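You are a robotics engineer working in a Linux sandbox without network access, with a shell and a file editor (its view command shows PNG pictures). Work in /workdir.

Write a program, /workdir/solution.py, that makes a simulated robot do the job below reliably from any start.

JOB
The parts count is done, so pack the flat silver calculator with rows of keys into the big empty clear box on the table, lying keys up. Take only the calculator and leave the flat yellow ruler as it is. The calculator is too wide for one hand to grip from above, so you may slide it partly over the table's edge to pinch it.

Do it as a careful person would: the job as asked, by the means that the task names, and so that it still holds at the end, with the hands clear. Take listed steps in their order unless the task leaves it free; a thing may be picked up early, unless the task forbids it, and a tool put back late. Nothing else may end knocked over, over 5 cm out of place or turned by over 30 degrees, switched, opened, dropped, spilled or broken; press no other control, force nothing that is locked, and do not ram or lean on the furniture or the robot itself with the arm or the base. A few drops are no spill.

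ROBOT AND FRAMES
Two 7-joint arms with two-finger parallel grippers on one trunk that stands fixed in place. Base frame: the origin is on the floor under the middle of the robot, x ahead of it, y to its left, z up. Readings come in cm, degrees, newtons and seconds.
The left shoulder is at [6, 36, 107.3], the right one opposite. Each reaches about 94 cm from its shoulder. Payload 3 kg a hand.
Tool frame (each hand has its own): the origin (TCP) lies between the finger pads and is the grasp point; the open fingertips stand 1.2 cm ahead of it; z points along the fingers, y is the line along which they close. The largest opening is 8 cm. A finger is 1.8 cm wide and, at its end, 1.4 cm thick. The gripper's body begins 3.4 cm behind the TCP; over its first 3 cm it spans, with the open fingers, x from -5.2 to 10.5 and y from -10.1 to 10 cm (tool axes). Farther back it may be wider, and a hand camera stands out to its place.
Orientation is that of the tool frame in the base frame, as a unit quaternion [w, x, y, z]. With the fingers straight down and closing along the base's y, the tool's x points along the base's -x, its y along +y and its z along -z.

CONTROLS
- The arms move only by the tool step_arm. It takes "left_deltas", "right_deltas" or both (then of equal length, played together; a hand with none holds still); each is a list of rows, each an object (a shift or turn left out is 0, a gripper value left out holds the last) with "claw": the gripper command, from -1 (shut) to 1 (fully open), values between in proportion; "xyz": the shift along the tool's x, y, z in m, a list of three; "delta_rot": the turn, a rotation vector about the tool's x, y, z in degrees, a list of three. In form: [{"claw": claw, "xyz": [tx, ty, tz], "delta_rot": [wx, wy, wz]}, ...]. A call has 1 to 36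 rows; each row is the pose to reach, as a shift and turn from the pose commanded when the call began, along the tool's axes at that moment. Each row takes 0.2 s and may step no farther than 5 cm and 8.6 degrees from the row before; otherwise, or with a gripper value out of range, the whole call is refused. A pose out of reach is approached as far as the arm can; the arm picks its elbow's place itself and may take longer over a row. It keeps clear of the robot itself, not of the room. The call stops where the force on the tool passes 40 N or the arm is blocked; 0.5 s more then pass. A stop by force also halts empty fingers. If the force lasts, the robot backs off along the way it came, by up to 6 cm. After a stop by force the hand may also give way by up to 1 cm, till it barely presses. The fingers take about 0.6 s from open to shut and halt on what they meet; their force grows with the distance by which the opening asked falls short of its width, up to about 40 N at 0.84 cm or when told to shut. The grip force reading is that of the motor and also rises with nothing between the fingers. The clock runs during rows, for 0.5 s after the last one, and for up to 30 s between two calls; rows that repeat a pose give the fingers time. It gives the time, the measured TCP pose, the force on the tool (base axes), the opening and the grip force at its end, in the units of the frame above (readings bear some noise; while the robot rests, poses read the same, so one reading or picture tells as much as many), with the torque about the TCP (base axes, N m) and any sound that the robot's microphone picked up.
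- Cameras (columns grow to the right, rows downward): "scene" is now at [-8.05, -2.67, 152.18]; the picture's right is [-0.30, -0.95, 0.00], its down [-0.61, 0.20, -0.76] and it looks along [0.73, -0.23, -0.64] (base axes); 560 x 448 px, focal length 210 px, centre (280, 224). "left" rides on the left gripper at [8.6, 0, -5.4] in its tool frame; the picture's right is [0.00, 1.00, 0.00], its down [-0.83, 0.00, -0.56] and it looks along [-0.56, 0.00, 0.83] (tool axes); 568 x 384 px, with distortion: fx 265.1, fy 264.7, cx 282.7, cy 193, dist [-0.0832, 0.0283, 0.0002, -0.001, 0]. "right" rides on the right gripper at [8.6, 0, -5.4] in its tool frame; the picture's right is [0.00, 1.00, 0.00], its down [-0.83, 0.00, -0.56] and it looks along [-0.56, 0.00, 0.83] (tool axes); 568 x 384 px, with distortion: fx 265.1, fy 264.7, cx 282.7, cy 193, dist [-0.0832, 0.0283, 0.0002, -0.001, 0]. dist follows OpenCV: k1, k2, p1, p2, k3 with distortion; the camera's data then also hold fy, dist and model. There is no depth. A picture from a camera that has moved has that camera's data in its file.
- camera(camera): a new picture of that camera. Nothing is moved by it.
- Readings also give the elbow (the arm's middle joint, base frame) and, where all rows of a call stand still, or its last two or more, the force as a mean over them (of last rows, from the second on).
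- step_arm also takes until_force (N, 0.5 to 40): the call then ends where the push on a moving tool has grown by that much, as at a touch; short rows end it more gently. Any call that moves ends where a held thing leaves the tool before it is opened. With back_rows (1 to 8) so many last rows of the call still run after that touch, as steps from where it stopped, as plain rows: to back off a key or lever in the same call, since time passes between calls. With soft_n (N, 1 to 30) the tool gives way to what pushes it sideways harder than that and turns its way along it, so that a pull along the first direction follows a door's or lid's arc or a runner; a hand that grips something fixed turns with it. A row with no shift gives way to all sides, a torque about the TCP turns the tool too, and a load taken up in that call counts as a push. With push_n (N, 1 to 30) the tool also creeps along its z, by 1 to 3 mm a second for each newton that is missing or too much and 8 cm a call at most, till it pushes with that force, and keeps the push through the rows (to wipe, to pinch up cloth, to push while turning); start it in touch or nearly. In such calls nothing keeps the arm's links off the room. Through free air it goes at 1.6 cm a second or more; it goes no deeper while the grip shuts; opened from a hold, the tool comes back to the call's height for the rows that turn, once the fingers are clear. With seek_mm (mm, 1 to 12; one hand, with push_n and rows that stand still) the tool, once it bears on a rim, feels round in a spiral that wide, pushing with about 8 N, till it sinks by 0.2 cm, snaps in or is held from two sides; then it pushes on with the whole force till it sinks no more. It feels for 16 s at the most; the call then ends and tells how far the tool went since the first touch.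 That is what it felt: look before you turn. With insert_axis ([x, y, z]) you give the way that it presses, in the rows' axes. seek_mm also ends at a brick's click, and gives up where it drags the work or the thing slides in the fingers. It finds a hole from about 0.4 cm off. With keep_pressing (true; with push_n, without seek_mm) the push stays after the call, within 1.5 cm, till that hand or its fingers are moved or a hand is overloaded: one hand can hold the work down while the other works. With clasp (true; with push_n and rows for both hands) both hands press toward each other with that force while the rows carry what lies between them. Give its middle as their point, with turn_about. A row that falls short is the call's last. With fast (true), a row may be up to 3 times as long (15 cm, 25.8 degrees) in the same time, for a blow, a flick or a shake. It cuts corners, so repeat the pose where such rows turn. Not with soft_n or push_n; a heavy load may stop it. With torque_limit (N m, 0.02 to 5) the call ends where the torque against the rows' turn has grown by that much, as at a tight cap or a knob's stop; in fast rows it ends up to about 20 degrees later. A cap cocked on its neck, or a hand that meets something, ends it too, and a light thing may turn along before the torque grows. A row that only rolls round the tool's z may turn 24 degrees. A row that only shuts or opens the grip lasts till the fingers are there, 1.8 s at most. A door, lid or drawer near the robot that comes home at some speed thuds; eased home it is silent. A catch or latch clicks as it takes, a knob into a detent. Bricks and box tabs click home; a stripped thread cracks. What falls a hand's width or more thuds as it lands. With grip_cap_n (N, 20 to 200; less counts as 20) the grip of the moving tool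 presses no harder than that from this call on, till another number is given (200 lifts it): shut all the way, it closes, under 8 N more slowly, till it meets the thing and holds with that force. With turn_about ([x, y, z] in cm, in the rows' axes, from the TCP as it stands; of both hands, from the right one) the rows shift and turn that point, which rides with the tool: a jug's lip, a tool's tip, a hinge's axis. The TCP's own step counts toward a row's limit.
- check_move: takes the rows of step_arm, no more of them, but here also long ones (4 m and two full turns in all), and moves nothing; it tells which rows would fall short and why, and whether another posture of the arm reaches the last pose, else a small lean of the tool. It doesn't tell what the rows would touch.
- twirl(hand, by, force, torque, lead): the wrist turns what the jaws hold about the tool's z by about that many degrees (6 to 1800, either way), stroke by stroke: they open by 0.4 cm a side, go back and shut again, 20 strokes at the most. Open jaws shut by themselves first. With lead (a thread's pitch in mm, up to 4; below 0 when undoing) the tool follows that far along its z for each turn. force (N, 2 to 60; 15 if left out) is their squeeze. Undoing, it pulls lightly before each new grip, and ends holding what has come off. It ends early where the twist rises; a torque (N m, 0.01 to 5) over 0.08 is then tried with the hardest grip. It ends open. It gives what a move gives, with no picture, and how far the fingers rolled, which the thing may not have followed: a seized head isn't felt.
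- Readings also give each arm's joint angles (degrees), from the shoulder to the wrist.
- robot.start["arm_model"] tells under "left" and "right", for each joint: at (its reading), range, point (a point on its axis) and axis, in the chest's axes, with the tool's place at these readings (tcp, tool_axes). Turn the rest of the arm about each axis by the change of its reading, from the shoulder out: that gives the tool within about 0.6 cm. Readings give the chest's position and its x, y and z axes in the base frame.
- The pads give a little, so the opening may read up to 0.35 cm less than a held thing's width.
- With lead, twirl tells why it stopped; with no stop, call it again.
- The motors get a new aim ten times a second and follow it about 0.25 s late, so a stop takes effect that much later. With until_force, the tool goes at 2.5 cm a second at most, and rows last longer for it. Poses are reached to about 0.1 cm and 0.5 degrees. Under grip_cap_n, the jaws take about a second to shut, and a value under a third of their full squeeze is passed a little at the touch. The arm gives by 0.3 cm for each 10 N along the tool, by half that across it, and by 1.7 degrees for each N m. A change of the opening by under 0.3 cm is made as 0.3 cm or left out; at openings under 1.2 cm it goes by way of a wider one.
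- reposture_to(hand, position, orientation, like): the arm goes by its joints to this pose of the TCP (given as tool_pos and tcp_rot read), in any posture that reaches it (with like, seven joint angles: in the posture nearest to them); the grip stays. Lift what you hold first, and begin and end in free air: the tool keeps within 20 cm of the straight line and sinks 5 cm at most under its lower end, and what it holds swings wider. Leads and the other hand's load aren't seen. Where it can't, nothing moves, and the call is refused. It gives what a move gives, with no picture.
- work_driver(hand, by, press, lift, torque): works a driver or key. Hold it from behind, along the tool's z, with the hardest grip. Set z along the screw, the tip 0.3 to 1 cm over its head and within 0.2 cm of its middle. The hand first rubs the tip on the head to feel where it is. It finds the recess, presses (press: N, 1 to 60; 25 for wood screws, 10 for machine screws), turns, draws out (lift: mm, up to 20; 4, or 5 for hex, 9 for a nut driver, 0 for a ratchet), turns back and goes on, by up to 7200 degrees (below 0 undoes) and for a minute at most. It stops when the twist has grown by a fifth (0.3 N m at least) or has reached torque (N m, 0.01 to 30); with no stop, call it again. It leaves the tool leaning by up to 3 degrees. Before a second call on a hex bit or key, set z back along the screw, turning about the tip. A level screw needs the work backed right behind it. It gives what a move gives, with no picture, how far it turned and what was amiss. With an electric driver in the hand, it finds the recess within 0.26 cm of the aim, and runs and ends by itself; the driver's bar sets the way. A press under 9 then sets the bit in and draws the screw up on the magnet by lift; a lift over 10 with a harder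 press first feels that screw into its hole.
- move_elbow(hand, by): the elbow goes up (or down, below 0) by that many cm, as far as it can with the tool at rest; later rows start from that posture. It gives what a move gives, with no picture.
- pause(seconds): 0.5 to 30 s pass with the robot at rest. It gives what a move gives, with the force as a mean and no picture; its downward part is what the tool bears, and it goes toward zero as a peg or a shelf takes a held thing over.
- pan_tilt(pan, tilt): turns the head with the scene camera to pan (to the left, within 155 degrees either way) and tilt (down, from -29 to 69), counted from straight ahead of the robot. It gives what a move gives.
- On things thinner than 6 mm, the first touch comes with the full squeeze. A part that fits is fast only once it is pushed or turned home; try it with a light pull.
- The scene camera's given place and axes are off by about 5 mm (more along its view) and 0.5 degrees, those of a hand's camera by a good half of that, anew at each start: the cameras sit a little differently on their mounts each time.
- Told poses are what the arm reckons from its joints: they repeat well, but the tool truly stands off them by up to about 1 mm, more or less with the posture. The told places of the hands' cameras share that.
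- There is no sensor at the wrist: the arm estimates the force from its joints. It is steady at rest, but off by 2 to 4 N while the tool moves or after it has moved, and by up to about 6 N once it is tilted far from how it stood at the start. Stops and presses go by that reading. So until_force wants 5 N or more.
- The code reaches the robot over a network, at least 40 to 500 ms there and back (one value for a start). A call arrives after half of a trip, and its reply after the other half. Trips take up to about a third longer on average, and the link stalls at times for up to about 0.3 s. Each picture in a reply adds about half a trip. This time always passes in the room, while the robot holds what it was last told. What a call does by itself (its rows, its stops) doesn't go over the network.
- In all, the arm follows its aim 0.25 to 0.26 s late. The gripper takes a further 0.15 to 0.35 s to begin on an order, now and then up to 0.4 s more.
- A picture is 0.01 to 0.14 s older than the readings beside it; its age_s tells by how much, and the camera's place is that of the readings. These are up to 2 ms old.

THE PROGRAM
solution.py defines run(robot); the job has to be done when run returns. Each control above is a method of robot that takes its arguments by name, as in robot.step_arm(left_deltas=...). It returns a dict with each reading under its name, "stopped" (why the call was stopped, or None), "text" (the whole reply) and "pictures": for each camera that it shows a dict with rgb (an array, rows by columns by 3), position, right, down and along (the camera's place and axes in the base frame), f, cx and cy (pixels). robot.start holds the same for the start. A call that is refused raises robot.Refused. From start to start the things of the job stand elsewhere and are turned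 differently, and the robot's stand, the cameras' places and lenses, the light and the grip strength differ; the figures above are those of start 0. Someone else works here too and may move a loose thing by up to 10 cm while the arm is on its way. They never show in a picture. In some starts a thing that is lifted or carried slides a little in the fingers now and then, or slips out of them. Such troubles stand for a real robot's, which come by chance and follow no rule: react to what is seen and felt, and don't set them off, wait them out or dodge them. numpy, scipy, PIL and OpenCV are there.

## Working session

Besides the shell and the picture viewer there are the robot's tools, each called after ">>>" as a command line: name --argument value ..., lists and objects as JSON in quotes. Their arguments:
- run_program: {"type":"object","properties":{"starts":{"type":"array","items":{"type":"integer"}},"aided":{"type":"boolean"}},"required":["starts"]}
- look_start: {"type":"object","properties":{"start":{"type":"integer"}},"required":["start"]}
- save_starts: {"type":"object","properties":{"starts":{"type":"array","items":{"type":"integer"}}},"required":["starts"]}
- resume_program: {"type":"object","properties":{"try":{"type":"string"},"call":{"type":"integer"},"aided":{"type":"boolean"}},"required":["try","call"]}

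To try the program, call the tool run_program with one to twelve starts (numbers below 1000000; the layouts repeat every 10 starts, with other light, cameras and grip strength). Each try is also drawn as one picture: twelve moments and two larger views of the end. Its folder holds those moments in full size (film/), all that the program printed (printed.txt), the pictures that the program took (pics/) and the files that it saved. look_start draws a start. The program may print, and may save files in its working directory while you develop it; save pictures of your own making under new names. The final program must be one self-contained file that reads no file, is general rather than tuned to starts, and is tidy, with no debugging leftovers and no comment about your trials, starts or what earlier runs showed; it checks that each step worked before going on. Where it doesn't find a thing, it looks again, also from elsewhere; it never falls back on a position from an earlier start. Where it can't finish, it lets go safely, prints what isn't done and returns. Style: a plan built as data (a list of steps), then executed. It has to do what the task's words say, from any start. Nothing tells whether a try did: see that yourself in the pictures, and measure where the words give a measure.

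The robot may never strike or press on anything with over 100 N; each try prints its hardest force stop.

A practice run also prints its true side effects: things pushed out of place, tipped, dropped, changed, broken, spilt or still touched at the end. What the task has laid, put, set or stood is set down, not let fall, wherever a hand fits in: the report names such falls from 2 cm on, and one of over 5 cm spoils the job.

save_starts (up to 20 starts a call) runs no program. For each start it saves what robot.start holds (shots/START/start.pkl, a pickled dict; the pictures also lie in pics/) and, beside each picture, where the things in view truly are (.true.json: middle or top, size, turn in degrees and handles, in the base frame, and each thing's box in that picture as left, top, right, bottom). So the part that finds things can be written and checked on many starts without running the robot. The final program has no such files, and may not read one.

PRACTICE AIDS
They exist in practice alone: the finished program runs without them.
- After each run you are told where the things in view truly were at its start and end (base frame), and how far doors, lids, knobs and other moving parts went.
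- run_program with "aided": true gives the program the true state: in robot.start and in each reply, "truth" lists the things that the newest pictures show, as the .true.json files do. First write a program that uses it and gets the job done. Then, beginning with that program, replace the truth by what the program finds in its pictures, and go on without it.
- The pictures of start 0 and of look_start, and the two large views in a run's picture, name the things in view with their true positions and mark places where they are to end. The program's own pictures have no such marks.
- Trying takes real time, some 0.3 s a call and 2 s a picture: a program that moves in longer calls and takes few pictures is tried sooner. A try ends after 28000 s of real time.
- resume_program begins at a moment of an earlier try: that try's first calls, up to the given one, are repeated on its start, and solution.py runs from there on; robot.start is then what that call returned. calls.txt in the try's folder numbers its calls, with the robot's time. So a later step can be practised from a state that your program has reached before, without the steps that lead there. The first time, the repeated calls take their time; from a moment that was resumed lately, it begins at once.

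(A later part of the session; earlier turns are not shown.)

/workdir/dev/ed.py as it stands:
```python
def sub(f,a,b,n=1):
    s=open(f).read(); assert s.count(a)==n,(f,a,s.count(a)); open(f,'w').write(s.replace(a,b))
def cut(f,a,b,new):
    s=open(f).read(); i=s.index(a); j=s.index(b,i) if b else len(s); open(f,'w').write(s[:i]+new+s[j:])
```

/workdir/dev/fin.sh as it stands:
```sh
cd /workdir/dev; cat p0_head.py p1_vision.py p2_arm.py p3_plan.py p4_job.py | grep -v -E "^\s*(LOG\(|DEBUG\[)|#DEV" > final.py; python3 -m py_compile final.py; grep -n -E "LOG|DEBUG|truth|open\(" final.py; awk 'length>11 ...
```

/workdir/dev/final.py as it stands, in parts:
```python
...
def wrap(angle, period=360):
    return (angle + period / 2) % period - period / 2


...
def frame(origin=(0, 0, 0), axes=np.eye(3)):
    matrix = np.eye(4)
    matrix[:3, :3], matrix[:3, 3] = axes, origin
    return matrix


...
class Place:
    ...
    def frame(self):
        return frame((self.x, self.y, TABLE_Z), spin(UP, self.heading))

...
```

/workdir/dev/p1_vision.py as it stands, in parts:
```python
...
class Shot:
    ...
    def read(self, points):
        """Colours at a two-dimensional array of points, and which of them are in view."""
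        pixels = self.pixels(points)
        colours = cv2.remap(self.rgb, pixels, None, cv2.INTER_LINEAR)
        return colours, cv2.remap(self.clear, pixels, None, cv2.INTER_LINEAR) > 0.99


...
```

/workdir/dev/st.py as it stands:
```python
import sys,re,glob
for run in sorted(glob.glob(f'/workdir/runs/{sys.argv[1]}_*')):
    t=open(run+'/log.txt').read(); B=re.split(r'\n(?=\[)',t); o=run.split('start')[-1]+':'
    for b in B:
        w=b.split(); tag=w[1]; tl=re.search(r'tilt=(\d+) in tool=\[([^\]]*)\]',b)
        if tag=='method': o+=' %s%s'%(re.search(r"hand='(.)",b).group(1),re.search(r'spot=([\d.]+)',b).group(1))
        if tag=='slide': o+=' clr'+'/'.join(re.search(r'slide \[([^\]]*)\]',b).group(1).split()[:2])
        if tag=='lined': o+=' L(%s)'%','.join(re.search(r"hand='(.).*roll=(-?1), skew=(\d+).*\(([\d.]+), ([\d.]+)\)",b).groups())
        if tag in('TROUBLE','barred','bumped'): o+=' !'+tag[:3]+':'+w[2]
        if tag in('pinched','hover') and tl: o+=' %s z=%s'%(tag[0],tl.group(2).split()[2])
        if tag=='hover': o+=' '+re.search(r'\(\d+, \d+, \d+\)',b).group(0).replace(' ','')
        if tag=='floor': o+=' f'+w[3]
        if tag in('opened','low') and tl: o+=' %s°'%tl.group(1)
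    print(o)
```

>>> run_program --starts '[80,83,84,88]' --aided true

```text
start 80: the program ran to its end; ended at 165 s after 82 calls; force stops 0; side effects: none; picture: runs/026_start80/film.png
truly, at the start (base frame, cm): calculator middle [69.9, -4.1, 76.0], turned 57.0 degrees; clear box top [85.8, -11.7, 75.4], turned 45.0 degrees; ruler middle [115.5, 27.1, 75.1], turned -52.0 degrees; hand brush middle [76.0, 18.0, 78.9], turned 45.0 degrees; big clear box middle [85.8, -11.7, 77.7], turned 45.0 degrees
truly, at the end (base frame, cm): calculator middle [89.6, -8.5, 76.4], turned 135.0 degrees; clear box top [86.1, -11.5, 75.4], turned 45.0 degrees; ruler middle [115.5, 27.1, 75.1], turned -52.0 degrees; big clear box middle [86.1, -11.5, 77.7], turned 45.0 degrees; kitchen scale tare button middle [97.1, 0.2, 76.9], slid to -0.0 (shut 0.0, open 0.2); hand brush middle [76.0, 18.0, 78.9], turned 45.0 degrees; cord lock button middle [95.0, -30.2, 76.0], slid to -0.0 (shut 0.0, open 0.4); finished cord lock middle [94.5, -30.8, 76.0], turned 143.0 degrees; cord lock button middle [96.4, -28.5, 76.0], slid to -0.0 (shut 0.0, open 0.4); finished cord lock middle [97.1, -28.1, 76.0], turned -63.0 degrees; finished cord lock middle [93.2, -33.9, 76.0], turned 114.0 degrees; cord lock button middle [93.9, -33.5, 76.0], slid to -0.0 (shut 0.0, open 0.4); finished cord lock middle [96.7, -32.7, 76.0], turned 120.0 degrees; finished cord lock middle [99.0, -29.9, 76.0], turned 131.0 degrees; cord lock button middle [97.3, -32.3, 76.0], slid to -0.0 (shut 0.0, open 0.4); cord lock button middle [99.6, -29.4, 76.0], slid to -0.0 (shut 0.0, open 0.4)
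truly, parts that move: kitchen scale tare button slides from 0 (shut) to 2 (open) mm: -0 at the start, -0 to -0 on the way, -0 at the end; cord lock button slides from 0 (shut) to 4 (open) mm: -0 at the start, -0 to -0 on the way, -0 at the end
Could not stand: forced at floor.
The calculator lies keys up in the box.

start 83: the program ran to its end; ended at 178 s after 85 calls; force stops 0; side effects: none; picture: runs/026_start83/film.png
truly, at the start (base frame, cm): calculator middle [54.4, 11.2, 76.0], turned -132.0 degrees; clear box top [76.7, -4.2, 75.4], turned -93.0 degrees; ruler middle [107.2, 33.9, 75.1], turned -62.0 degrees; hand brush middle [71.3, 27.7, 78.9], turned 45.0 degrees; big clear box middle [76.7, -4.2, 77.7], turned -93.0 degrees; finished cord lock middle [89.7, -30.3, 76.0], turned 114.0 degrees; finished cord lock middle [91.0, -27.3, 76.0], turned 143.0 degrees; finished cord lock middle [91.5, -33.0, 76.0], turned 171.0 degrees; cord lock button middle [92.8, -25.0, 76.0], slid to -0.0 (shut 0.0, open 0.4); finished cord lock middle [93.1, -29.2, 76.0], turned 120.0 degrees; finished cord lock middle [93.5, -24.6, 76.0], turned -63.0 degrees; finished cord lock middle [95.5, -26.4, 76.0], turned 131.0 degrees; red plate middle [95.5, -29.6, 76.1], turned -45.0 degrees; cord lock button middle [95.9, -30.4, 76.0], slid to -0.0 (shut 0.0, open 0.4); finished cord lock middle [96.4, -29.7, 76.0], turned -34.0 degrees; finished cord lock middle [97.5, -23.9, 76.0], turned 57.0 degrees
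truly, at the end (base frame, cm): calculator middle [76.1, -9.2, 76.4], turned 177.0 degrees; clear box top [76.6, -4.8, 75.4], turned -93.0 degrees; ruler middle [107.2, 33.9, 75.1], turned -62.0 degrees; big clear box middle [76.6, -4.8, 77.7], turned -93.0 degrees; hand brush middle [71.3, 27.7, 78.9], turned 45.0 degrees; kitchen scale tare button middle [92.4, 10.0, 76.9], slid to -0.0 (shut 0.0, open 0.2)
truly, parts that move: cord lock button slides from 0 (shut) to 4 (open) mm: -0 at the start, -0 to -0 on the way, -0 at the end; kitchen scale tare button slides from 0 (shut) to 2 (open) mm: -0 at the start, -0 to -0 on the way, -0 at the end
Could not stand: forced at floor.
The calculator lies keys up in the box.

start 84: the program ran to its end; ended at 176 s after 87 calls; force stops 0; side effects: none; picture: runs/026_start84/film.png
truly, at the start (base frame, cm): calculator middle [64.8, 5.7, 76.0], turned -134.0 degrees; clear box top [86.3, 4.2, 75.4], turned -132.0 degrees; ruler middle [130.0, 40.7, 75.1], turned 128.0 degrees; hand brush middle [78.1, 34.3, 78.9], turned 45.0 degrees; finished cord lock middle [89.7, -23.2, 76.0], turned 114.0 degrees; finished cord lock middle [91.0, -20.1, 76.0], turned 143.0 degrees; finished cord lock middle [91.5, -25.9, 76.0], turned 171.0 degrees; cord lock button middle [92.8, -17.9, 76.0], slid to -0.0 (shut 0.0, open 0.4); finished cord lock middle [93.1, -22.0, 76.0], turned 120.0 degrees; finished cord lock middle [93.5, -17.5, 76.0], turned -63.0 degrees
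truly, at the end (base frame, cm): calculator middle [90.3, 9.0, 76.4], turned -42.0 degrees; clear box top [87.5, 5.4, 75.4], turned -132.0 degrees; ruler middle [130.0, 40.7, 75.1], turned 128.0 degrees; big clear box middle [87.5, 5.4, 77.7], turned -132.0 degrees; kitchen scale tare button middle [99.2, 16.5, 76.9], slid to -0.0 (shut 0.0, open 0.2); hand brush middle [78.1, 34.3, 78.9], turned 45.0 degrees; cord lock button middle [92.8, -17.9, 76.0], slid to -0.0 (shut 0.0, open 0.4); finished cord lock middle [93.5, -17.5, 76.0], turned -63.0 degrees; cord lock button middle [91.5, -19.5, 76.0], slid to -0.0 (shut 0.0, open 0.4); finished cord lock middle [91.0, -20.1, 76.0], turned 143.0 degrees; finished cord lock middle [97.5, -16.8, 76.0], turned 57.0 degrees; finished cord lock middle [89.7, -23.2, 76.0], turned 114.0 degrees; cord lock button middle [90.4, -22.9, 76.0], slid to -0.0 (shut 0.0, open 0.4); finished cord lock middle [95.5, -19.3, 76.0], turned 131.0 degrees; cord lock button middle [96.1, -18.8, 76.0], slid to -0.0 (shut 0.0, open 0.4)
truly, parts that move: cord lock button slides from 0 (shut) to 4 (open) mm: -0 at the start, -0 to -0 on the way, -0 at the end; kitchen scale tare button slides from 0 (shut) to 2 (open) mm: -0 at the start, -0 to -0 on the way, -0 at the end
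Could not stand: forced at floor.
The calculator lies keys up in the box.

start 88: the program ran to its end; ended at 194 s after 93 calls; force stops 0; side effects: none; picture: runs/026_start88/film.png
truly, at the start (base frame, cm): calculator middle [55.8, 3.9, 76.0], turned -110.0 degrees; clear box top [83.1, -4.6, 75.4], turned 154.0 degrees; ruler middle [124.7, 28.4, 75.1], turned 139.0 degrees; hand brush middle [84.4, 26.4, 78.9], turned 45.0 degrees; big clear box middle [83.1, -4.6, 77.7], turned 154.0 degrees
truly, at the end (base frame, cm): calculator middle [88.0, -6.5, 76.4], turned -117.0 degrees; clear box top [83.8, -4.8, 75.4], turned 153.0 degrees; ruler middle [124.7, 28.4, 75.1], turned 139.0 degrees; big clear box middle [83.8, -4.8, 77.7], turned 153.0 degrees
truly, parts that move: kitchen scale tare button slides from 0 (shut) to 2 (open) mm: -0 at the start, -0 to -0 on the way, -0 at the end; cord lock button slides from 0 (shut) to 4 (open) mm: -0 at the start, -0 to -0 on the way, -0 at the end
Could not put two fingertips on the calculator: the calculator is not where it was expected.
Could not stand: forced at floor.
The calculator lies keys up in the box.
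```

```bash
cd /workdir/dev; python3 st.py 026; grep -A2 -E '^\[[0-9.]+\] (hover|floor|opened|low|end|pinched)' ../runs/026_start84/log.txt | grep -v '^--' | cut -c1-170 | tail -24;  grep -A2 -E '^\[[0-9.]+\] (floor|opened|low|end)' ../runs/022_start67/log.txt ../runs/022_start55/log.txt -h | grep -v '^--' | cut -c1-170
```

```text
80: r4.0 clr1.35/2.15 L(r,1,0,12.59,29.28) p z=5.12 h z=5.15 (14,58,79) f0.07 f-0.19 !TRO:stand r5.6 clr2.15/4.35 L(r,1,0,12.69,28.34) p z=5.14 h z=5.16 (16,57,80) f0.04 f-0.07 28° 17°
83: l5.6 clr3.84/0.25 L(l,-1,0,12.88,18.13) p z=5.3 h z=5.33 (21,54,75) f0.48 f-0.19 !TRO:stand l5.6 clr2.75/1.65 L(l,-1,0,12.94,17.00) p z=5.26 h z=5.26 (21,55,76) f-0.02 f0.10 29° 12°
84: l5.6 clr2.1/6.15 L(l,-1,15,19.59,7.20) p z=5.66 h z=7.24 (21,55,76) f1.59 f0.05 !TRO:stand l5.6 clr6./8.1 L(l,-1,15,23.58,7.63) p z=5.67 h z=5.68 (20,53,75) f0.22 f-0.11 35° 21°
88: r5.6 clr7.74/5. !TRO:put r5.6 clr1.35/2.1 L(r,1,0,12.14,18.62) p z=5.35 h z=5.94 (21,51,72) f1.29 f-0.12 !TRO:stand r5.6 clr8.49/3.05 L(r,1,0,12.09,17.35) p z=5.24 h z=6.64 (21,53,74) f1.42 f-0.08 30° 11°
[75.5] floor True 0.05 [-1.85 0.84 7.03]
      left p=[86.98  5.26 85.91] q=[  18   70   17   49  -76   51 -163] F=[ 1.2 -1.  -3.4] open=1.17
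      TRUE calc [91.0, 9.8, 81.0] hd=48.0 tilt=42 in tool=[-2.06 -0.46  7.51] box [87.3, 5.3] -132.0
[142.5] pinched
      left p=[58.22  1.67 75.74] q=[  45   60    8   99 -103   94 -112] F=[-0.4 -2.8 -3.3] open=1.27
      TRUE calc [62.3, 5.9, 76.1] hd=46.0 tilt=0 in tool=[-1.58 -0.18  5.67] box [87.3, 5.3] -132.0
[150.3] hover 16 Place(87.62, 5.88, 47.14) (20, 53, 75)
      left p=[87.72  5.72 94.15] q=[  22   63   11   53  -86   56 -158] F=[-0.5 -4.8 -2.8] open=1.27
      TRUE calc [91.3, 9.7, 91.7] hd=49.0 tilt=28 in tool=[-1.53 -0.18  5.68] box [87.3, 5.3] -132.0
[157.9] floor True 0.22 [-1.38 0.81 5.46]
      left p=[87.65  5.94 85.19] q=[  17   72   17   47  -75   49 -164] F=[-0.6 -2.4 -1.6] open=1.27
      TRUE calc [90.6, 9.1, 81.3] hd=48.0 tilt=46 in tool=[-1.5  -0.2   5.62] box [87.3, 5.3] -132.0
[161.2] floor True -0.11 [-1.44 0.82 5.68]
      left p=[88.41  6.75 85.11] q=[  17   74   17   44  -74   49 -166] F=[-1.9 -1.5 -2. ] open=1.27
      TRUE calc [91.4, 10.0, 81.2] hd=48.0 tilt=45 in tool=[-1.54 -0.25  5.69] box [87.5, 5.3] -133.0
[164.8] opened
      left p=[88.9   7.72 85.56] q=[  15   73   18   44  -72   48 -170] F=[ 0.8 -3.9 -3.4] open=8.01
      TRUE calc [90.8, 9.6, 80.3] hd=48.0 tilt=35 in tool=[-1.33  1.71  5.49] box [87.5, 5.4] -132.0
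[167.9] low
      left p=[88.09  6.89 82.22] q=[  14   78   22   40  -66   48 -173] F=[ 0.5 -2.  -3.5] open=8.01
      TRUE calc [90.4, 9.2, 78.9] hd=47.0 tilt=21 in tool=[-1.06 -0.68  4.48] box [87.5, 5.4] -132.0
[176.0] end Wedge(90.64, 9.12, 47.48) 0.69 0.86 Place(88.03, 5.75, 47.38)
      left p=[ 72.84   5.91 104.91] q=[  7  22  18 105 -87  24 -84] F=[ 0.9 -4.  -2.3] open=8.01
      TRUE calc [90.3, 9.0, 76.4] hd=48.0 tilt=0 in tool=[-12.47  -3.08  31.02] box [87.5, 5.4] -132.0
[77.5] floor True 0.28 [-1.49 0.77 5.6 ]
      left p=[77.48 -5.03 84.91] q=[29 56  4 75 77 13 11] F=[-3.2 -2.  -0.1] open=1.92
      TRUE calc [81.7, -7.3, 80.9] hd=148.0 tilt=41 in tool=[-1.87 -0.39  5.95] box [78.5, -5.1] 148.0
[82.4] floor True -0.10 [-1.57 0.76 5.88]
      left p=[78.89 -5.77 84.84] q=[30 59  2 70 74 14 15] F=[-3.4 -2.6 -0.5] open=1.92
      TRUE calc [83.1, -8.1, 80.9] hd=148.0 tilt=41 in tool=[-1.81 -0.42  5.93] box [78.5, -5.1] 148.0
[87.2] opened
      left p=[79.23 -5.8  84.85] q=[30 60  3 70 74 15 15] F=[-3.4 -2.6 -1.3] open=7.99
      TRUE calc [83.0, -8.0, 79.5] hd=148.0 tilt=27 in tool=[-1.92  0.94  6.56] box [78.6, -5.1] 148.0
[91.5] low
      left p=[78.81 -5.46 81.12] q=[ 37  65 -13  64  55  32  46] F=[-2.8 -1.4  0.4] open=7.97
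      TRUE calc [82.7, -7.7, 76.4] hd=148.0 tilt=0 in tool=[-1.77 -1.5   6.09] box [79.0, -5.3] 148.0
[103.4] end Wedge(82.85, -7.90, 147.97) 0.56 0.88 Place(79.06, -5.44, 148.12)
      left p=[ 63.    -5.17 104.91] q=[ 14  19  27 110 -85  37 -77] F=[-2.8 -3.3 -2.1] open=7.97
      TRUE calc [82.7, -7.7, 76.4] hd=148.0 tilt=0 in tool=[-10.96   2.53  32.88] box [79.0, -5.3] 148.0
[76.4] floor True 0.82 [-0.02 -0.88 5.02]
      right p=[ 80.12 -13.16  84.92] q=[ -3  51  25  89  66  13 -14] F=[-1.5  0.  -1.6] open=1.28
      TRUE calc [83.0, -9.3, 81.0] hd=51.0 tilt=42 in tool=[0.16 0.27 6.2 ] box [80.0, -13.5] 51.0
[81.9] floor True -1.22e-14 [-0.02 -0.9 5.85]
      right p=[ 81.08 -12.14  84.92] q=[  0  52  24  86  63  14 -12] F=[-0.5  0.4 -0.2] open=1.28
      TRUE calc [83.9, -8.3, 81.0] hd=51.0 tilt=42 in tool=[0.2  0.24 6.16] box [80.4, -13.0] 51.0
[86.6] opened
      right p=[ 81.18 -11.92  85.26] q=[ 4 51 19 86 59 15 -4] F=[-0.4  0.5  1.1] open=7.99
      TRUE calc [83.4, -8.8, 79.8] hd=51.0 tilt=29 in tool=[ 0.24 -1.19  6.56] box [80.5, -12.9] 51.0
[91.4] low
      right p=[ 80.7  -12.59  81.08] q=[17 54  0 82 43 24 19] F=[-0.3 -1.  -1.7] open=7.99
      TRUE calc [83.2, -9.0, 76.4] hd=51.0 tilt=0 in tool=[0.3  1.42 6.24] box [80.6, -12.7] 51.0
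[103.4] end Wedge(83.44, -8.70, 51.77) 0.81 0.88 Place(80.85, -12.35, 51.28)
      right p=[ 65.25 -13.38 104.88] q=[ -1   7  19 124 -98  16 -72] F=[1.4 0.4 1.9] open=7.99
      TRUE calc [83.2, -9.0, 76.4] hd=51.0 tilt=0 in tool=[-12.07  -4.24  31.45] box [80.6, -12.7] 51.0
```

```bash
cd /workdir/dev; grep -A2 -E '^\[[0-9.]+\] (hover|floor|lifted|pinched)' ../runs/026_start84/log.txt | grep -v '^--' | cut -c1-170 | head -15; cat > /tmp/a.py <<'E'
import re,glob,numpy as np
np.set_printoptions(precision=2,suppress=True,linewidth=200)
R=[]
for run in sorted(glob.glob('/workdir/runs/0[12]*_*')):
    if int(run.split('/')[-1][:3]) not in (16,17,22,24,26): continue
    B=re.split(r'\n(?=\[)',open(run+'/log.txt').read()); tags=[b.split()[1] for b in B]
    for i in range(len(B)-2):
        if tags[i:i+3]==['hover','floor','floor']:
            try:
                est=np.array(re.search(r'Place\(([-\d.]+), ([-\d.]+), ([-\d.]+)',B[i]).groups(),float); u=np.array([np.cos(np.radians(est[2])),np.sin(np.radians(est[2]))])
                bx=[np.array(re.search(r'box \[([-\d.]+), ([-\d.]+)\]',b).groups(),float) for b in B[i:i+3]]
                tz=float(re.search(r'in tool=\[([^\]]*)\]',B[i+2]).group(1).split()[2])
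                m=re.search(r'floor True ([-\d.e]+) \[([^\]]*)\]',B[i+2]); bz=float(m.group(2).split()[2])
                s1=float(re.search(r'floor True ([-\d.e]+)',B[i+1]).group(1))
                R.append(((est[:2]-bx[0])@u,(bx[1]-bx[0])@u,(bx[2]-bx[0])@u,tz-bz,s1))
            except Exception as e: pass
R=np.array(R); print(len(R)); print(R.mean(0),R.std(0)); print(R[np.argsort(-R[:,2])][:12])
E
python3 /tmp/a.py
```

```text
[58.3] pinched
      left p=[58.35  1.53 75.75] q=[  45   60    8   98 -103   94 -113] F=[ 0.6 -3.7 -4.5] open=1.27
      TRUE calc [62.4, 5.8, 76.0] hd=46.0 tilt=0 in tool=[-1.61 -0.1   5.66] box [86.3, 4.2] -132.0
[62.6] lifted
      left p=[61.15  4.37 95.49] q=[  19   20   20  117  -79   50 -136] F=[ 0.6 -1.6 -3.8] open=1.22
      TRUE calc [64.7, 8.0, 91.0] hd=45.0 tilt=44 in tool=[-1.74 -0.11  6.55] box [86.3, 4.2] -132.0
[65.8] hover 12 Place(86.63, 4.82, 47.51) (21, 55, 76)
      left p=[86.49  4.42 94.06] q=[  23   62   12   55  -87   59 -156] F=[ 0.9 -2.6 -2.3] open=1.2
      TRUE calc [91.0, 9.5, 90.9] hd=48.0 tilt=28 in tool=[-1.91 -0.18  7.24] box [86.3, 4.2] -132.0
[72.7] floor True 1.59 [-1.44 0.8 5.5 ]
      left p=[86.44  4.59 85.87] q=[  18   70   17   50  -77   51 -161] F=[ 1.9 -2.8 -4.7] open=1.17
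      TRUE calc [90.4, 9.1, 81.0] hd=47.0 tilt=42 in tool=[-2.1  -0.42  7.43] box [86.8, 4.7] -133.0
[75.5] floor True 0.05 [-1.85 0.84 7.03]
      left p=[86.98  5.26 85.91] q=[  18   70   17   49  -76   51 -163] F=[ 1.2 -1.  -3.4] open=1.17
      TRUE calc [91.0, 9.8, 81.0] hd=48.0 tilt=42 in tool=[-2.06 -0.46  7.51] box [87.3, 5.3] -132.0
40
[0.07 0.02 0.21 0.03 0.26] [0.33 0.11 0.28 0.18 0.48]
[[ 0.68  0.71  1.49  0.48  1.59]
 [ 0.52  0.    0.7   0.04  0.29]
 [ 0.16  0.    0.64  0.31  0.82]
 [ 0.17  0.    0.5   0.13 -0.11]
 [ 0.42  0.    0.5  -0.2   0.66]
 [ 0.71  0.    0.43 -0.11  0.06]
 [ 0.3   0.    0.42  0.06  0.09]
 [ 0.07  0.1   0.4   0.28 -0.02]
 [ 0.    0.    0.4   0.1  -0.01]
 [ 0.16  0.    0.36  0.11 -0.01]
 [-0.2   0.    0.36  0.28 -0.16]
 [ 0.03  0.    0.35  0.15 -0.16]]
```

```bash
cd /workdir/dev; sh fin.sh; cp final.py ../solution.py; sed -n '1,60p;180,200p' ../solution.py; echo ......; sed -n '455,480p' ../solution.py; echo .....; sed -n '625,665p;935,1203p' ../solution.py
```

```text
1203 final.py
"""Pack the calculator into the clear box, keys up.

One hand slides the calculator partly over the table's edge, pinches the free
end, stands the far end on the box's floor and lowers the near end on its lower
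finger. Lengths are in cm and angles in degrees, in the robot's base frame.
"""
from dataclasses import dataclass, replace
from itertools import product

import cv2
import numpy as np
from scipy.ndimage import binary_propagation, gaussian_filter1d
from scipy.optimize import minimize
from scipy.spatial.transform import Rotation

# The things of the job.
TABLE_Z = 75.0
LENGTH, WIDTH, THICK = 14.5, 10.0, 1.6
SLOPE = 0.058                       # the calculator thickens toward its display
BOX_INNER = np.array([11.7, 6.2])   # half sizes: the hollow,
BOX_LIP = np.array([12.5, 7.0])     # the middle of the rim,
BOX_OUTER = np.array([12.9, 7.4])   # and its outside
BOX_FLOOR, BOX_RIM = 0.4, 5.5       # above the table

# The hand, in its tool frame.
TIP = 1.2                           # fingertips ahead of the TCP
PALM = 3.4                          # body behind the TCP
WIDE_OPEN = 8.0
FINGER = ((-0.25, 1.5), (1.8, 1.5), (3.0, -2.0), (3.0, -PALM), (-0.25, -PALM))  # y from its pad, z
HAND_CAMERA_AT = np.array([8.6, 0.0, -5.4])
HAND_CAMERA_AXES = np.array([[0, 1, 0], [-0.829, 0, -0.559], [-0.559, 0, 0.829]]).T

# How the job is done.
OVERHANG = 4.6                      # of the calculator over the table's edge
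BITE = 2.2                          # from its free end to the TCP
PRESS_SPOTS = (5.6, 4.0, 2.2)       # from its middle to the fingers that slide it, the best first
PRESS_FORCE = 24.0                  # N; enough for it to turn with the fingers
PRESS_OPENING = 7.0
CARRY_HEIGHT = 11.0                 # of the calculator's lowest edge over the table
FREE_AIR = 21.0                     # of the TCP over the work: from here on the arms may swing
PROBE_GAP = 2.5                     # from the box's far wall to where the floor is first felt for
ATTEMPTS = 6

UP = np.array([0.0, 0.0, 1.0])
ACROSS = np.array([0.0, 1.0, 0.0])
SIDE = {"left": 1, "right": -1}


# ---------------------------------------------------------------- geometry

def unit(heading):
    return np.array([np.cos(np.radians(heading)), np.sin(np.radians(heading)), 0.0])


def wrap(angle, period=360):
    return (angle + period / 2) % period - period / 2


def spin(axis, angle):
    """Rotation matrix about a unit axis."""
    def top(self, x):
        return THICK + self.slope * x

    def reversed(self):
        return Wedge(self.x, self.y, self.heading + 180, -self.slope)


# ------------------------------------------------------------------ vision

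GLARE = 238      # brighter than this in every colour, a spot tells nothing
LIKENESS = 0.46  # the least correlation between the calculator's face and its drawing


class Shot:
    """A picture that can be read at points of the room."""

    def __init__(self, picture):
        self.rgb = picture["rgb"].astype(np.float32)
        self.eye = np.asarray(picture["position"], float)
        self.axes = np.array([picture[name] for name in ("right", "down", "along")], float).T
        self.focal = np.array([picture["f"], picture.get("fy", picture["f"])])
......
    reaching_over = binary_propagation(beside, mask=beside | (taken & vivid))
    low = np.vstack([on_ray(3.0)[beside], box.point(rectangle(BOX_OUTER)[0])])
    return low, on_ray(7.0)[reaching_over]


# -------------------------------------------------------------------- arms

MAX_ROWS = 36


class Trouble(Exception):
    """A step did not come out as it should."""


class Chain:
    """An arm's kinematics, to tell ahead which postures do the job."""
    STRETCHED = 30.0         # the elbow's reading at full reach
    ARM, HAND = 81.0, 21.0   # the most from shoulder to wrist, and from there to the TCP
    TRUNK = 26.5, 81.0       # the wrist has to stay ahead of this x or above this z

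    def __init__(self, start, hand):
        model = start["arm_model"][hand]
        chest = frame(start["chest position"], np.array(start["chest axes"]).T)
        self.rest = np.array(model["at"], float)
        self.low, self.high = np.array(model["range"], float).T
        self.low[3] = self.STRETCHED
.....
        """Bear down and keep pressing along a way.

        The arm gives under the load, so the rows count from the way and not from its readings.
        """
        path = [self.pose] + [way[0]] * 5 + subdivide(way, 0.8, 3.5)
        for first in range(0, len(path) - 1, MAX_ROWS):
            origin, *leg = path[first:first + MAX_ROWS + 1]
            self.run("step_arm", **self.rows(leg, origin=origin), push_n=force)

    def touch(self, pose, force=6.0):
        """Creep toward a pose; tells whether something was met."""
        path = subdivide([self.pose, pose], 0.3, 2)[:MAX_ROWS]
        return bool(self.rig.call("step_arm", **self.rows(path), until_force=force)["stopped"])

    def set_jaws(self, opening):
        self.rig.call("step_arm", **self.rows([self.pose] * 6, opening))

    def swing(self, pose, joints=None, then=()):
        """Go to a pose through free air, into the given posture or the handiest for the poses then due."""
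        def handiness(posture):
            return min(self.chain.trace(posture, then), 25) - 0.01 * np.abs(posture - self.joints).sum()

        if joints is None:
            joints = max(self.chain.postures(pose), key=handiness, default=self.joints)
        orientation = np.roll(Rotation.from_matrix(pose[:3, :3]).as_quat(), 1)
        self.run("reposture_to", hand=self.hand, position=pose[:3, 3].tolist(),
                 orientation=orientation.tolist(), like=joints.tolist())

    def rise(self, z):
        if self.pose[2, 3] < z - 1:
            self.move(raised(self.pose, z - self.pose[2, 3]), within=8)

    def park(self):
        aside = fingers_down((42, 48 * SIDE[self.hand], 108), 0)
        if max(apart(self.pose, aside)) > 3:
            self.swing(aside)


# ---------------------------------------------------------------- planning
#
# From the slide on, the calculator's x axis points away from the hand that
                options.append((cost + abs(slant) / 11, spot, places))
        best, bound = None, np.inf
        for cost, spot, places in sorted(options, key=lambda option: option[0]):
            pinch = self.pinch(places[-1], bound - cost)
            if pinch and (hand := self.sliding_hand(places, spot, pinch.hold.hand)):
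                best, bound = Slide(hand, spot, places[0], places[-1]), cost + pinch.cost
        return best


# --------------------------------------------------------------------- job

# The hand that looks, its camera's place and the point that it looks at.
VIEWS = (("right", (63, 3, 128), (66, 3, 75)),
         ("right", (47, 8, 124), (62, 6, 75)),
         ("right", (57, -14, 122), (70, 0, 75)),
         ("left", (60, 12, 126), (69, 0, 75)),
         ("left", (56, 24, 122), (66, 6, 75)))


class Job:
    """What is known so far, and the steps that the plan is made of."""

    def __init__(self, robot):
        self.rig = Rig(robot)
        self.arm = self.rig.arms["right"]
        self.calculator = self.box = self.table = None
        self.planner = self.chooser = self.push = self.hold = self.lowering = None
        self.barred = []   # holds that the robot found out of reach, with their places
        self.grip = None   # while the calculator is held
        self.way_out = []  # poses that free the fingers
        self.packed = False

    def use(self, hand):
        """Work with one hand from here on, the other out of its way."""
        for other in self.rig.arms.values():
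            if other.hand != hand:
                other.park()
        self.arm = self.rig.arms[hand]

    def in_box(self, pose):
        return self.box.frame() @ pose

    def lies_in_box(self, calculator):
        outline = calculator.point(rectangle((LENGTH / 2, WIDTH / 2), corner=0.5)[0])
        return (np.abs(self.box.local(outline)[:, :2]) < BOX_INNER + 1.0).all()

    def see_calculator(self, expected, within):
        """Where the working hand's camera shows the calculator, which has to be near the place expected."""
        found = fit_calculator(self.arm.look(), expected)
        if found is None or not found.near(expected, within):
            raise Trouble("the calculator is not where it was expected")
        return found

    def slide_poses(self, first):
        _, places = self.planner.best(first, self.push.last, self.push.spot)
        return [press_pose(place, self.push.spot) for place in places]

    def check_hold(self):
        if abs(self.arm.opening - self.calculator.top(BITE - LENGTH / 2)) > 0.45:
            self.grip = None
            raise Trouble(f"it is not between the jaws, which are {self.arm.opening:.1f} cm apart")

    def plan_way_in(self):
        arm = self.arm
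        self.lowering = reachable_lowering(arm.chain, self.grip, self.hold.skew, self.box, [arm.joints])
        if self.lowering is None:
            raise Trouble("the box is out of reach")

    def feel_floor(self, pose):
        """Come down on the box's floor; the height of the touch tells how far the grip has slid."""
        met = self.arm.touch(raised(pose, -1.0))
        self.check_hold()
        steepness = -(pose @ np.linalg.inv(self.grip))[2, 0]
        slid = (self.arm.pose[2, 3] - pose[2, 3] + 0.1) / steepness
        if not met or not -1.2 < slid < 3.0:
            raise Trouble("its far end did not come down on the box's floor")
        self.grip = frame((-slid, 0, 0)) @ self.grip

    def put_back(self):
        """Lay the held calculator down where it was taken, along the way that it came."""
        arm, way = self.arm, lift_poses(self.calculator, self.grip)
        if np.linalg.norm((arm.pose - way[-1])[:2, 3]) > 5:
            arm.move(raised(arm.pose, (way[-1] - arm.pose)[2, 3]), way[-1], cm=2, degrees=5, within=3)
        above = [pose for pose in way[1:] if pose[2, 3] < arm.pose[2, 3]]
        arm.move(*reversed(above), way[0], cm=1.5, degrees=4)
        arm.touch(raised(way[0], -1.8))
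        self.grip = None

    def withdraw(self):
        """Leave nothing in the hand, and take it up into free air."""
        if self.grip is not None:
            self.put_back()
        if self.arm.opening < PRESS_OPENING - 0.5:
            self.arm.set_jaws(PRESS_OPENING)
        if self.way_out and apart(self.arm.pose, self.way_out[0])[0] < 9:
            self.arm.move(*self.way_out, cm=1.5, within=4)
        self.way_out = []
        self.arm.rise(TABLE_Z + FREE_AIR + 3)

    # The steps.

    def survey(self):
        calculator = box = None
        for hand, eye, target in VIEWS:
            self.use(hand)
            self.arm.swing(camera_pose(eye, target, 0))
            shot = self.arm.look()
            calculator = calculator or find_calculator(shot, Place(68, 3, 0), 32)
            box = box or find_box(shot, Place(76, -2, 0), 28)
            if calculator and not self.table:
                self.table = find_table(shot, calculator)
            if calculator and box and self.table:
                self.calculator, self.box = calculator, box
                self.packed = self.lies_in_box(calculator)
                return
        missing = "calculator" if not calculator else "box" if not box else "table's edges"
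        raise Trouble(f"no view shows the {missing}")

    def map_clutter(self):
        """Seen from over the table's corner, all that stands on the table shows against its top."""
        eye, target = self.table.point([(0, 0, TABLE_Z + 48), (8, 8, TABLE_Z)])
        self.arm.swing(camera_pose(eye, target, self.table.heading + 45))
        shot = self.arm.look()
        if found := find_calculator(shot, self.calculator, 11):
            self.calculator, self.table = found, find_table(shot, found) or self.table
        middle = self.calculator.point((0, 0, 0))
        if self.table.depth(middle) < 0 or (np.abs(self.box.local(middle)[:2]) < BOX_OUTER).all():
            raise Trouble("the calculator does not lie free on the table")
        self.planner = SlidePlanner(self.table, *find_clutter(shot, self.calculator, self.box, self.table))

    def choose(self):
        self.chooser = Chooser(self.rig.arms, self.calculator, self.box, self.table, self.barred)
        self.push = self.chooser.slide(self.calculator, self.planner)
        if self.push is None:
            raise Trouble("neither arm reaches from the table's edge into the box")
        self.use(self.push.hand)

    def press(self):
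        arm, way = self.arm, self.slide_poses(self.push.first)
        arm.swing(raised(way[0], FREE_AIR), then=way[::3])
        arm.move(raised(way[0], 9), opening=PRESS_OPENING)
        self.calculator = self.see_calculator(self.push.first, 2.0)
        contact = press_pose(self.calculator, self.push.spot)
        arm.move(raised(contact, 5), raised(contact, 2), cm=2)
        met = arm.touch(raised(contact, -0.8))
        if not met or abs(arm.pose[2, 3] - contact[2, 3]) > 0.6:
            raise Trouble("the fingers did not meet its top")
        self.see_calculator(self.calculator, 1.2)

    def slide(self):
        arm, way = self.arm, self.slide_poses(self.calculator)
        arm.drag(way, PRESS_FORCE)
        arm.move(raised(arm.pose, 3.5), cm=0.7, within=3)
        arm.move(raised(way[-1], FREE_AIR) @ frame((self.push.spot, 0, 0)), within=5)
        self.calculator = self.see_calculator(self.push.last, 2.0)
        if abs(self.table.depth(self.calculator.point((-LENGTH / 2, 0, 0))) + OVERHANG) > 1.2:
            raise Trouble("it does not stand out over the edge as far as it should")

    def line_up(self):
        while pinch := self.chooser.pinch(self.calculator):
            self.use(pinch.hold.hand)
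            self.arm.swing(pinch.way[0], pinch.posture)
            if self.arm.can_follow(pinch.way[1:]):
                self.hold, self.box = pinch.hold, self.box.facing(pinch.hold.box_heading)
                return
            self.barred.append((pinch.hold, self.calculator))
        raise Trouble("neither arm reaches from there into the box")

    def pinch(self):
        arm, lying = self.arm, raised(self.calculator.frame(), 0.1)
        pinch = lying @ nominal_grip(self.calculator, self.hold.roll, self.hold.skew)
        _, ready = approach_poses(pinch)
        arm.move(raised(ready, 12), opening=6)
        self.see_calculator(self.calculator, 2.5)
        arm.move(ready)
        self.way_out = [ready]
        arm.move(pinch @ frame((0, 0, -4)), cm=1.5)
        if arm.touch(pinch, 8):
            arm.move(arm.pose @ frame((0, 0, -0.3)))
        if apart(arm.pose, pinch)[0] > 1.3:
            raise Trouble("the fingers met something before they were round its end")
        arm.set_jaws(0)
        self.grip = np.linalg.inv(lying) @ arm.pose
        self.check_hold()

    def carry(self):
        arm = self.arm
        arm.move(*lift_poses(self.calculator, self.grip), cm=1.5, degrees=4)
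        self.check_hold()
        self.plan_way_in()
        arm.move(self.in_box(self.lowering.lookout), cm=2, degrees=5)
        self.check_hold()
        shot = arm.look()
        corners = list(product((-7.3, 7.3), (-5.1, 5.1), (-0.1, 2.0)))
        shot.hide(carried(arm.pose @ np.linalg.inv(self.grip), corners))
        box = fit_box(shot, self.box)
        if box is None:
            raise Trouble("the box is not where it was")
        self.box = box

    def stand(self):
        arm, probe = self.arm, self.in_box(self.lowering.probe)
        arm.move(raised(probe, BOX_RIM + 3.5), raised(probe, BOX_RIM + 1.5), cm=2, degrees=5)
        self.feel_floor(probe)
        self.plan_way_in()
        stand = self.in_box(self.lowering.stand)
        arm.move(raised(arm.pose, 0.9), raised(stand, 0.6), cm=0.6, degrees=2)
        self.feel_floor(stand)

    def lower(self):
        arm, way = self.arm, [self.in_box(pose) for pose in self.lowering.way_down]
        self.grip, self.way_out = None, [way[-1], self.in_box(self.lowering.away)]
        path = [between(arm.pose, way[0], share ** 2) for share in np.linspace(0, 1, 12)]
        arm.run("step_arm", **arm.rows(path, np.linspace(arm.opening + 0.5, WIDE_OPEN, len(path))))
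        arm.move(*way[1:-2], cm=0.3, degrees=2)
        arm.move(*way[-2:], cm=0.25)
        self.withdraw()

    def inspect(self):
        middle = self.box.point((0, 0, TABLE_Z))
        self.arm.swing(camera_pose(middle + (-14, 0, 40), middle, 0))
        shot = self.arm.look()
        self.box = find_box(shot, self.box, 6) or self.box
        found = find_calculator(shot, self.box, 8, TABLE_Z + BOX_FLOOR)
        if found is None or not self.lies_in_box(found):
            raise Trouble("it is not to be seen there")
        self.packed = True


PLAN = [
    ("find the calculator, the box and the table's edges", Job.survey),
    ("see what else lies in the way", Job.map_clutter),
    ("choose where to slide the calculator", Job.choose),
    ("put two fingertips on the calculator", Job.press),
    ("slide the calculator partly over the edge", Job.slide),
    ("bring a hand beside the table", Job.line_up),
    ("pinch the calculator's free end", Job.pinch),
    ("carry the calculator over the box", Job.carry),
    ("stand the calculator's far end in the box", Job.stand),
    ("lower the calculator's near end and let go", Job.lower),
    ("see the calculator lie keys up in the box", Job.inspect),
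]


def execute(plan, job):
    """Go through the steps till the calculator is packed or one of them fails."""
    for aim, step in plan:
        try:
            step(job)
        except Trouble as trouble:
            print(f"Could not {aim}: {trouble}.")
            return
        if job.packed:
            return


def run(robot):
    job = Job(robot)
    for _ in range(ATTEMPTS):
        execute(PLAN, job)
        if job.packed:
            print("The calculator lies keys up in the box.")
            return
        try:
            job.withdraw()
        except Trouble as trouble:
            print(f"Could not withdraw the hand: {trouble}.")
            break
    print("Not done: the calculator is not packed into the box.")
```

```bash
cd /workdir/dev; grep -n 'wrap(' final.py | grep -E ', *(180|360)\)'; python3 - <<'E'
from ed import *
sub('p0_head.py','''def wrap(angle, period=360):
    return (angle + period / 2) % period - period / 2''','''def wrap(angle):
    return (angle + 180) % 360 - 180''')
cut('p0_head.py','One hand slides','"""\nfrom data','''Two fingertips slide the calculator partly over the table's edge. A hand then
pinches the free end, stands the far end on the box's floor and lets the near
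end down on its lower finger. Lengths are in cm and angles in degrees, in the
robot's base frame.
''')
E
sh fin.sh; cp final.py ../solution.py; head -8 ../solution.py
```

```text
1204 final.py
"""Pack the calculator into the clear box, keys up.

Two fingertips slide the calculator partly over the table's edge. A hand then
pinches the free end, stands the far end on the box's floor and lets the near
end down on its lower finger. Lengths are in cm and angles in degrees, in the
robot's base frame.
"""
from dataclasses import dataclass, replace
```

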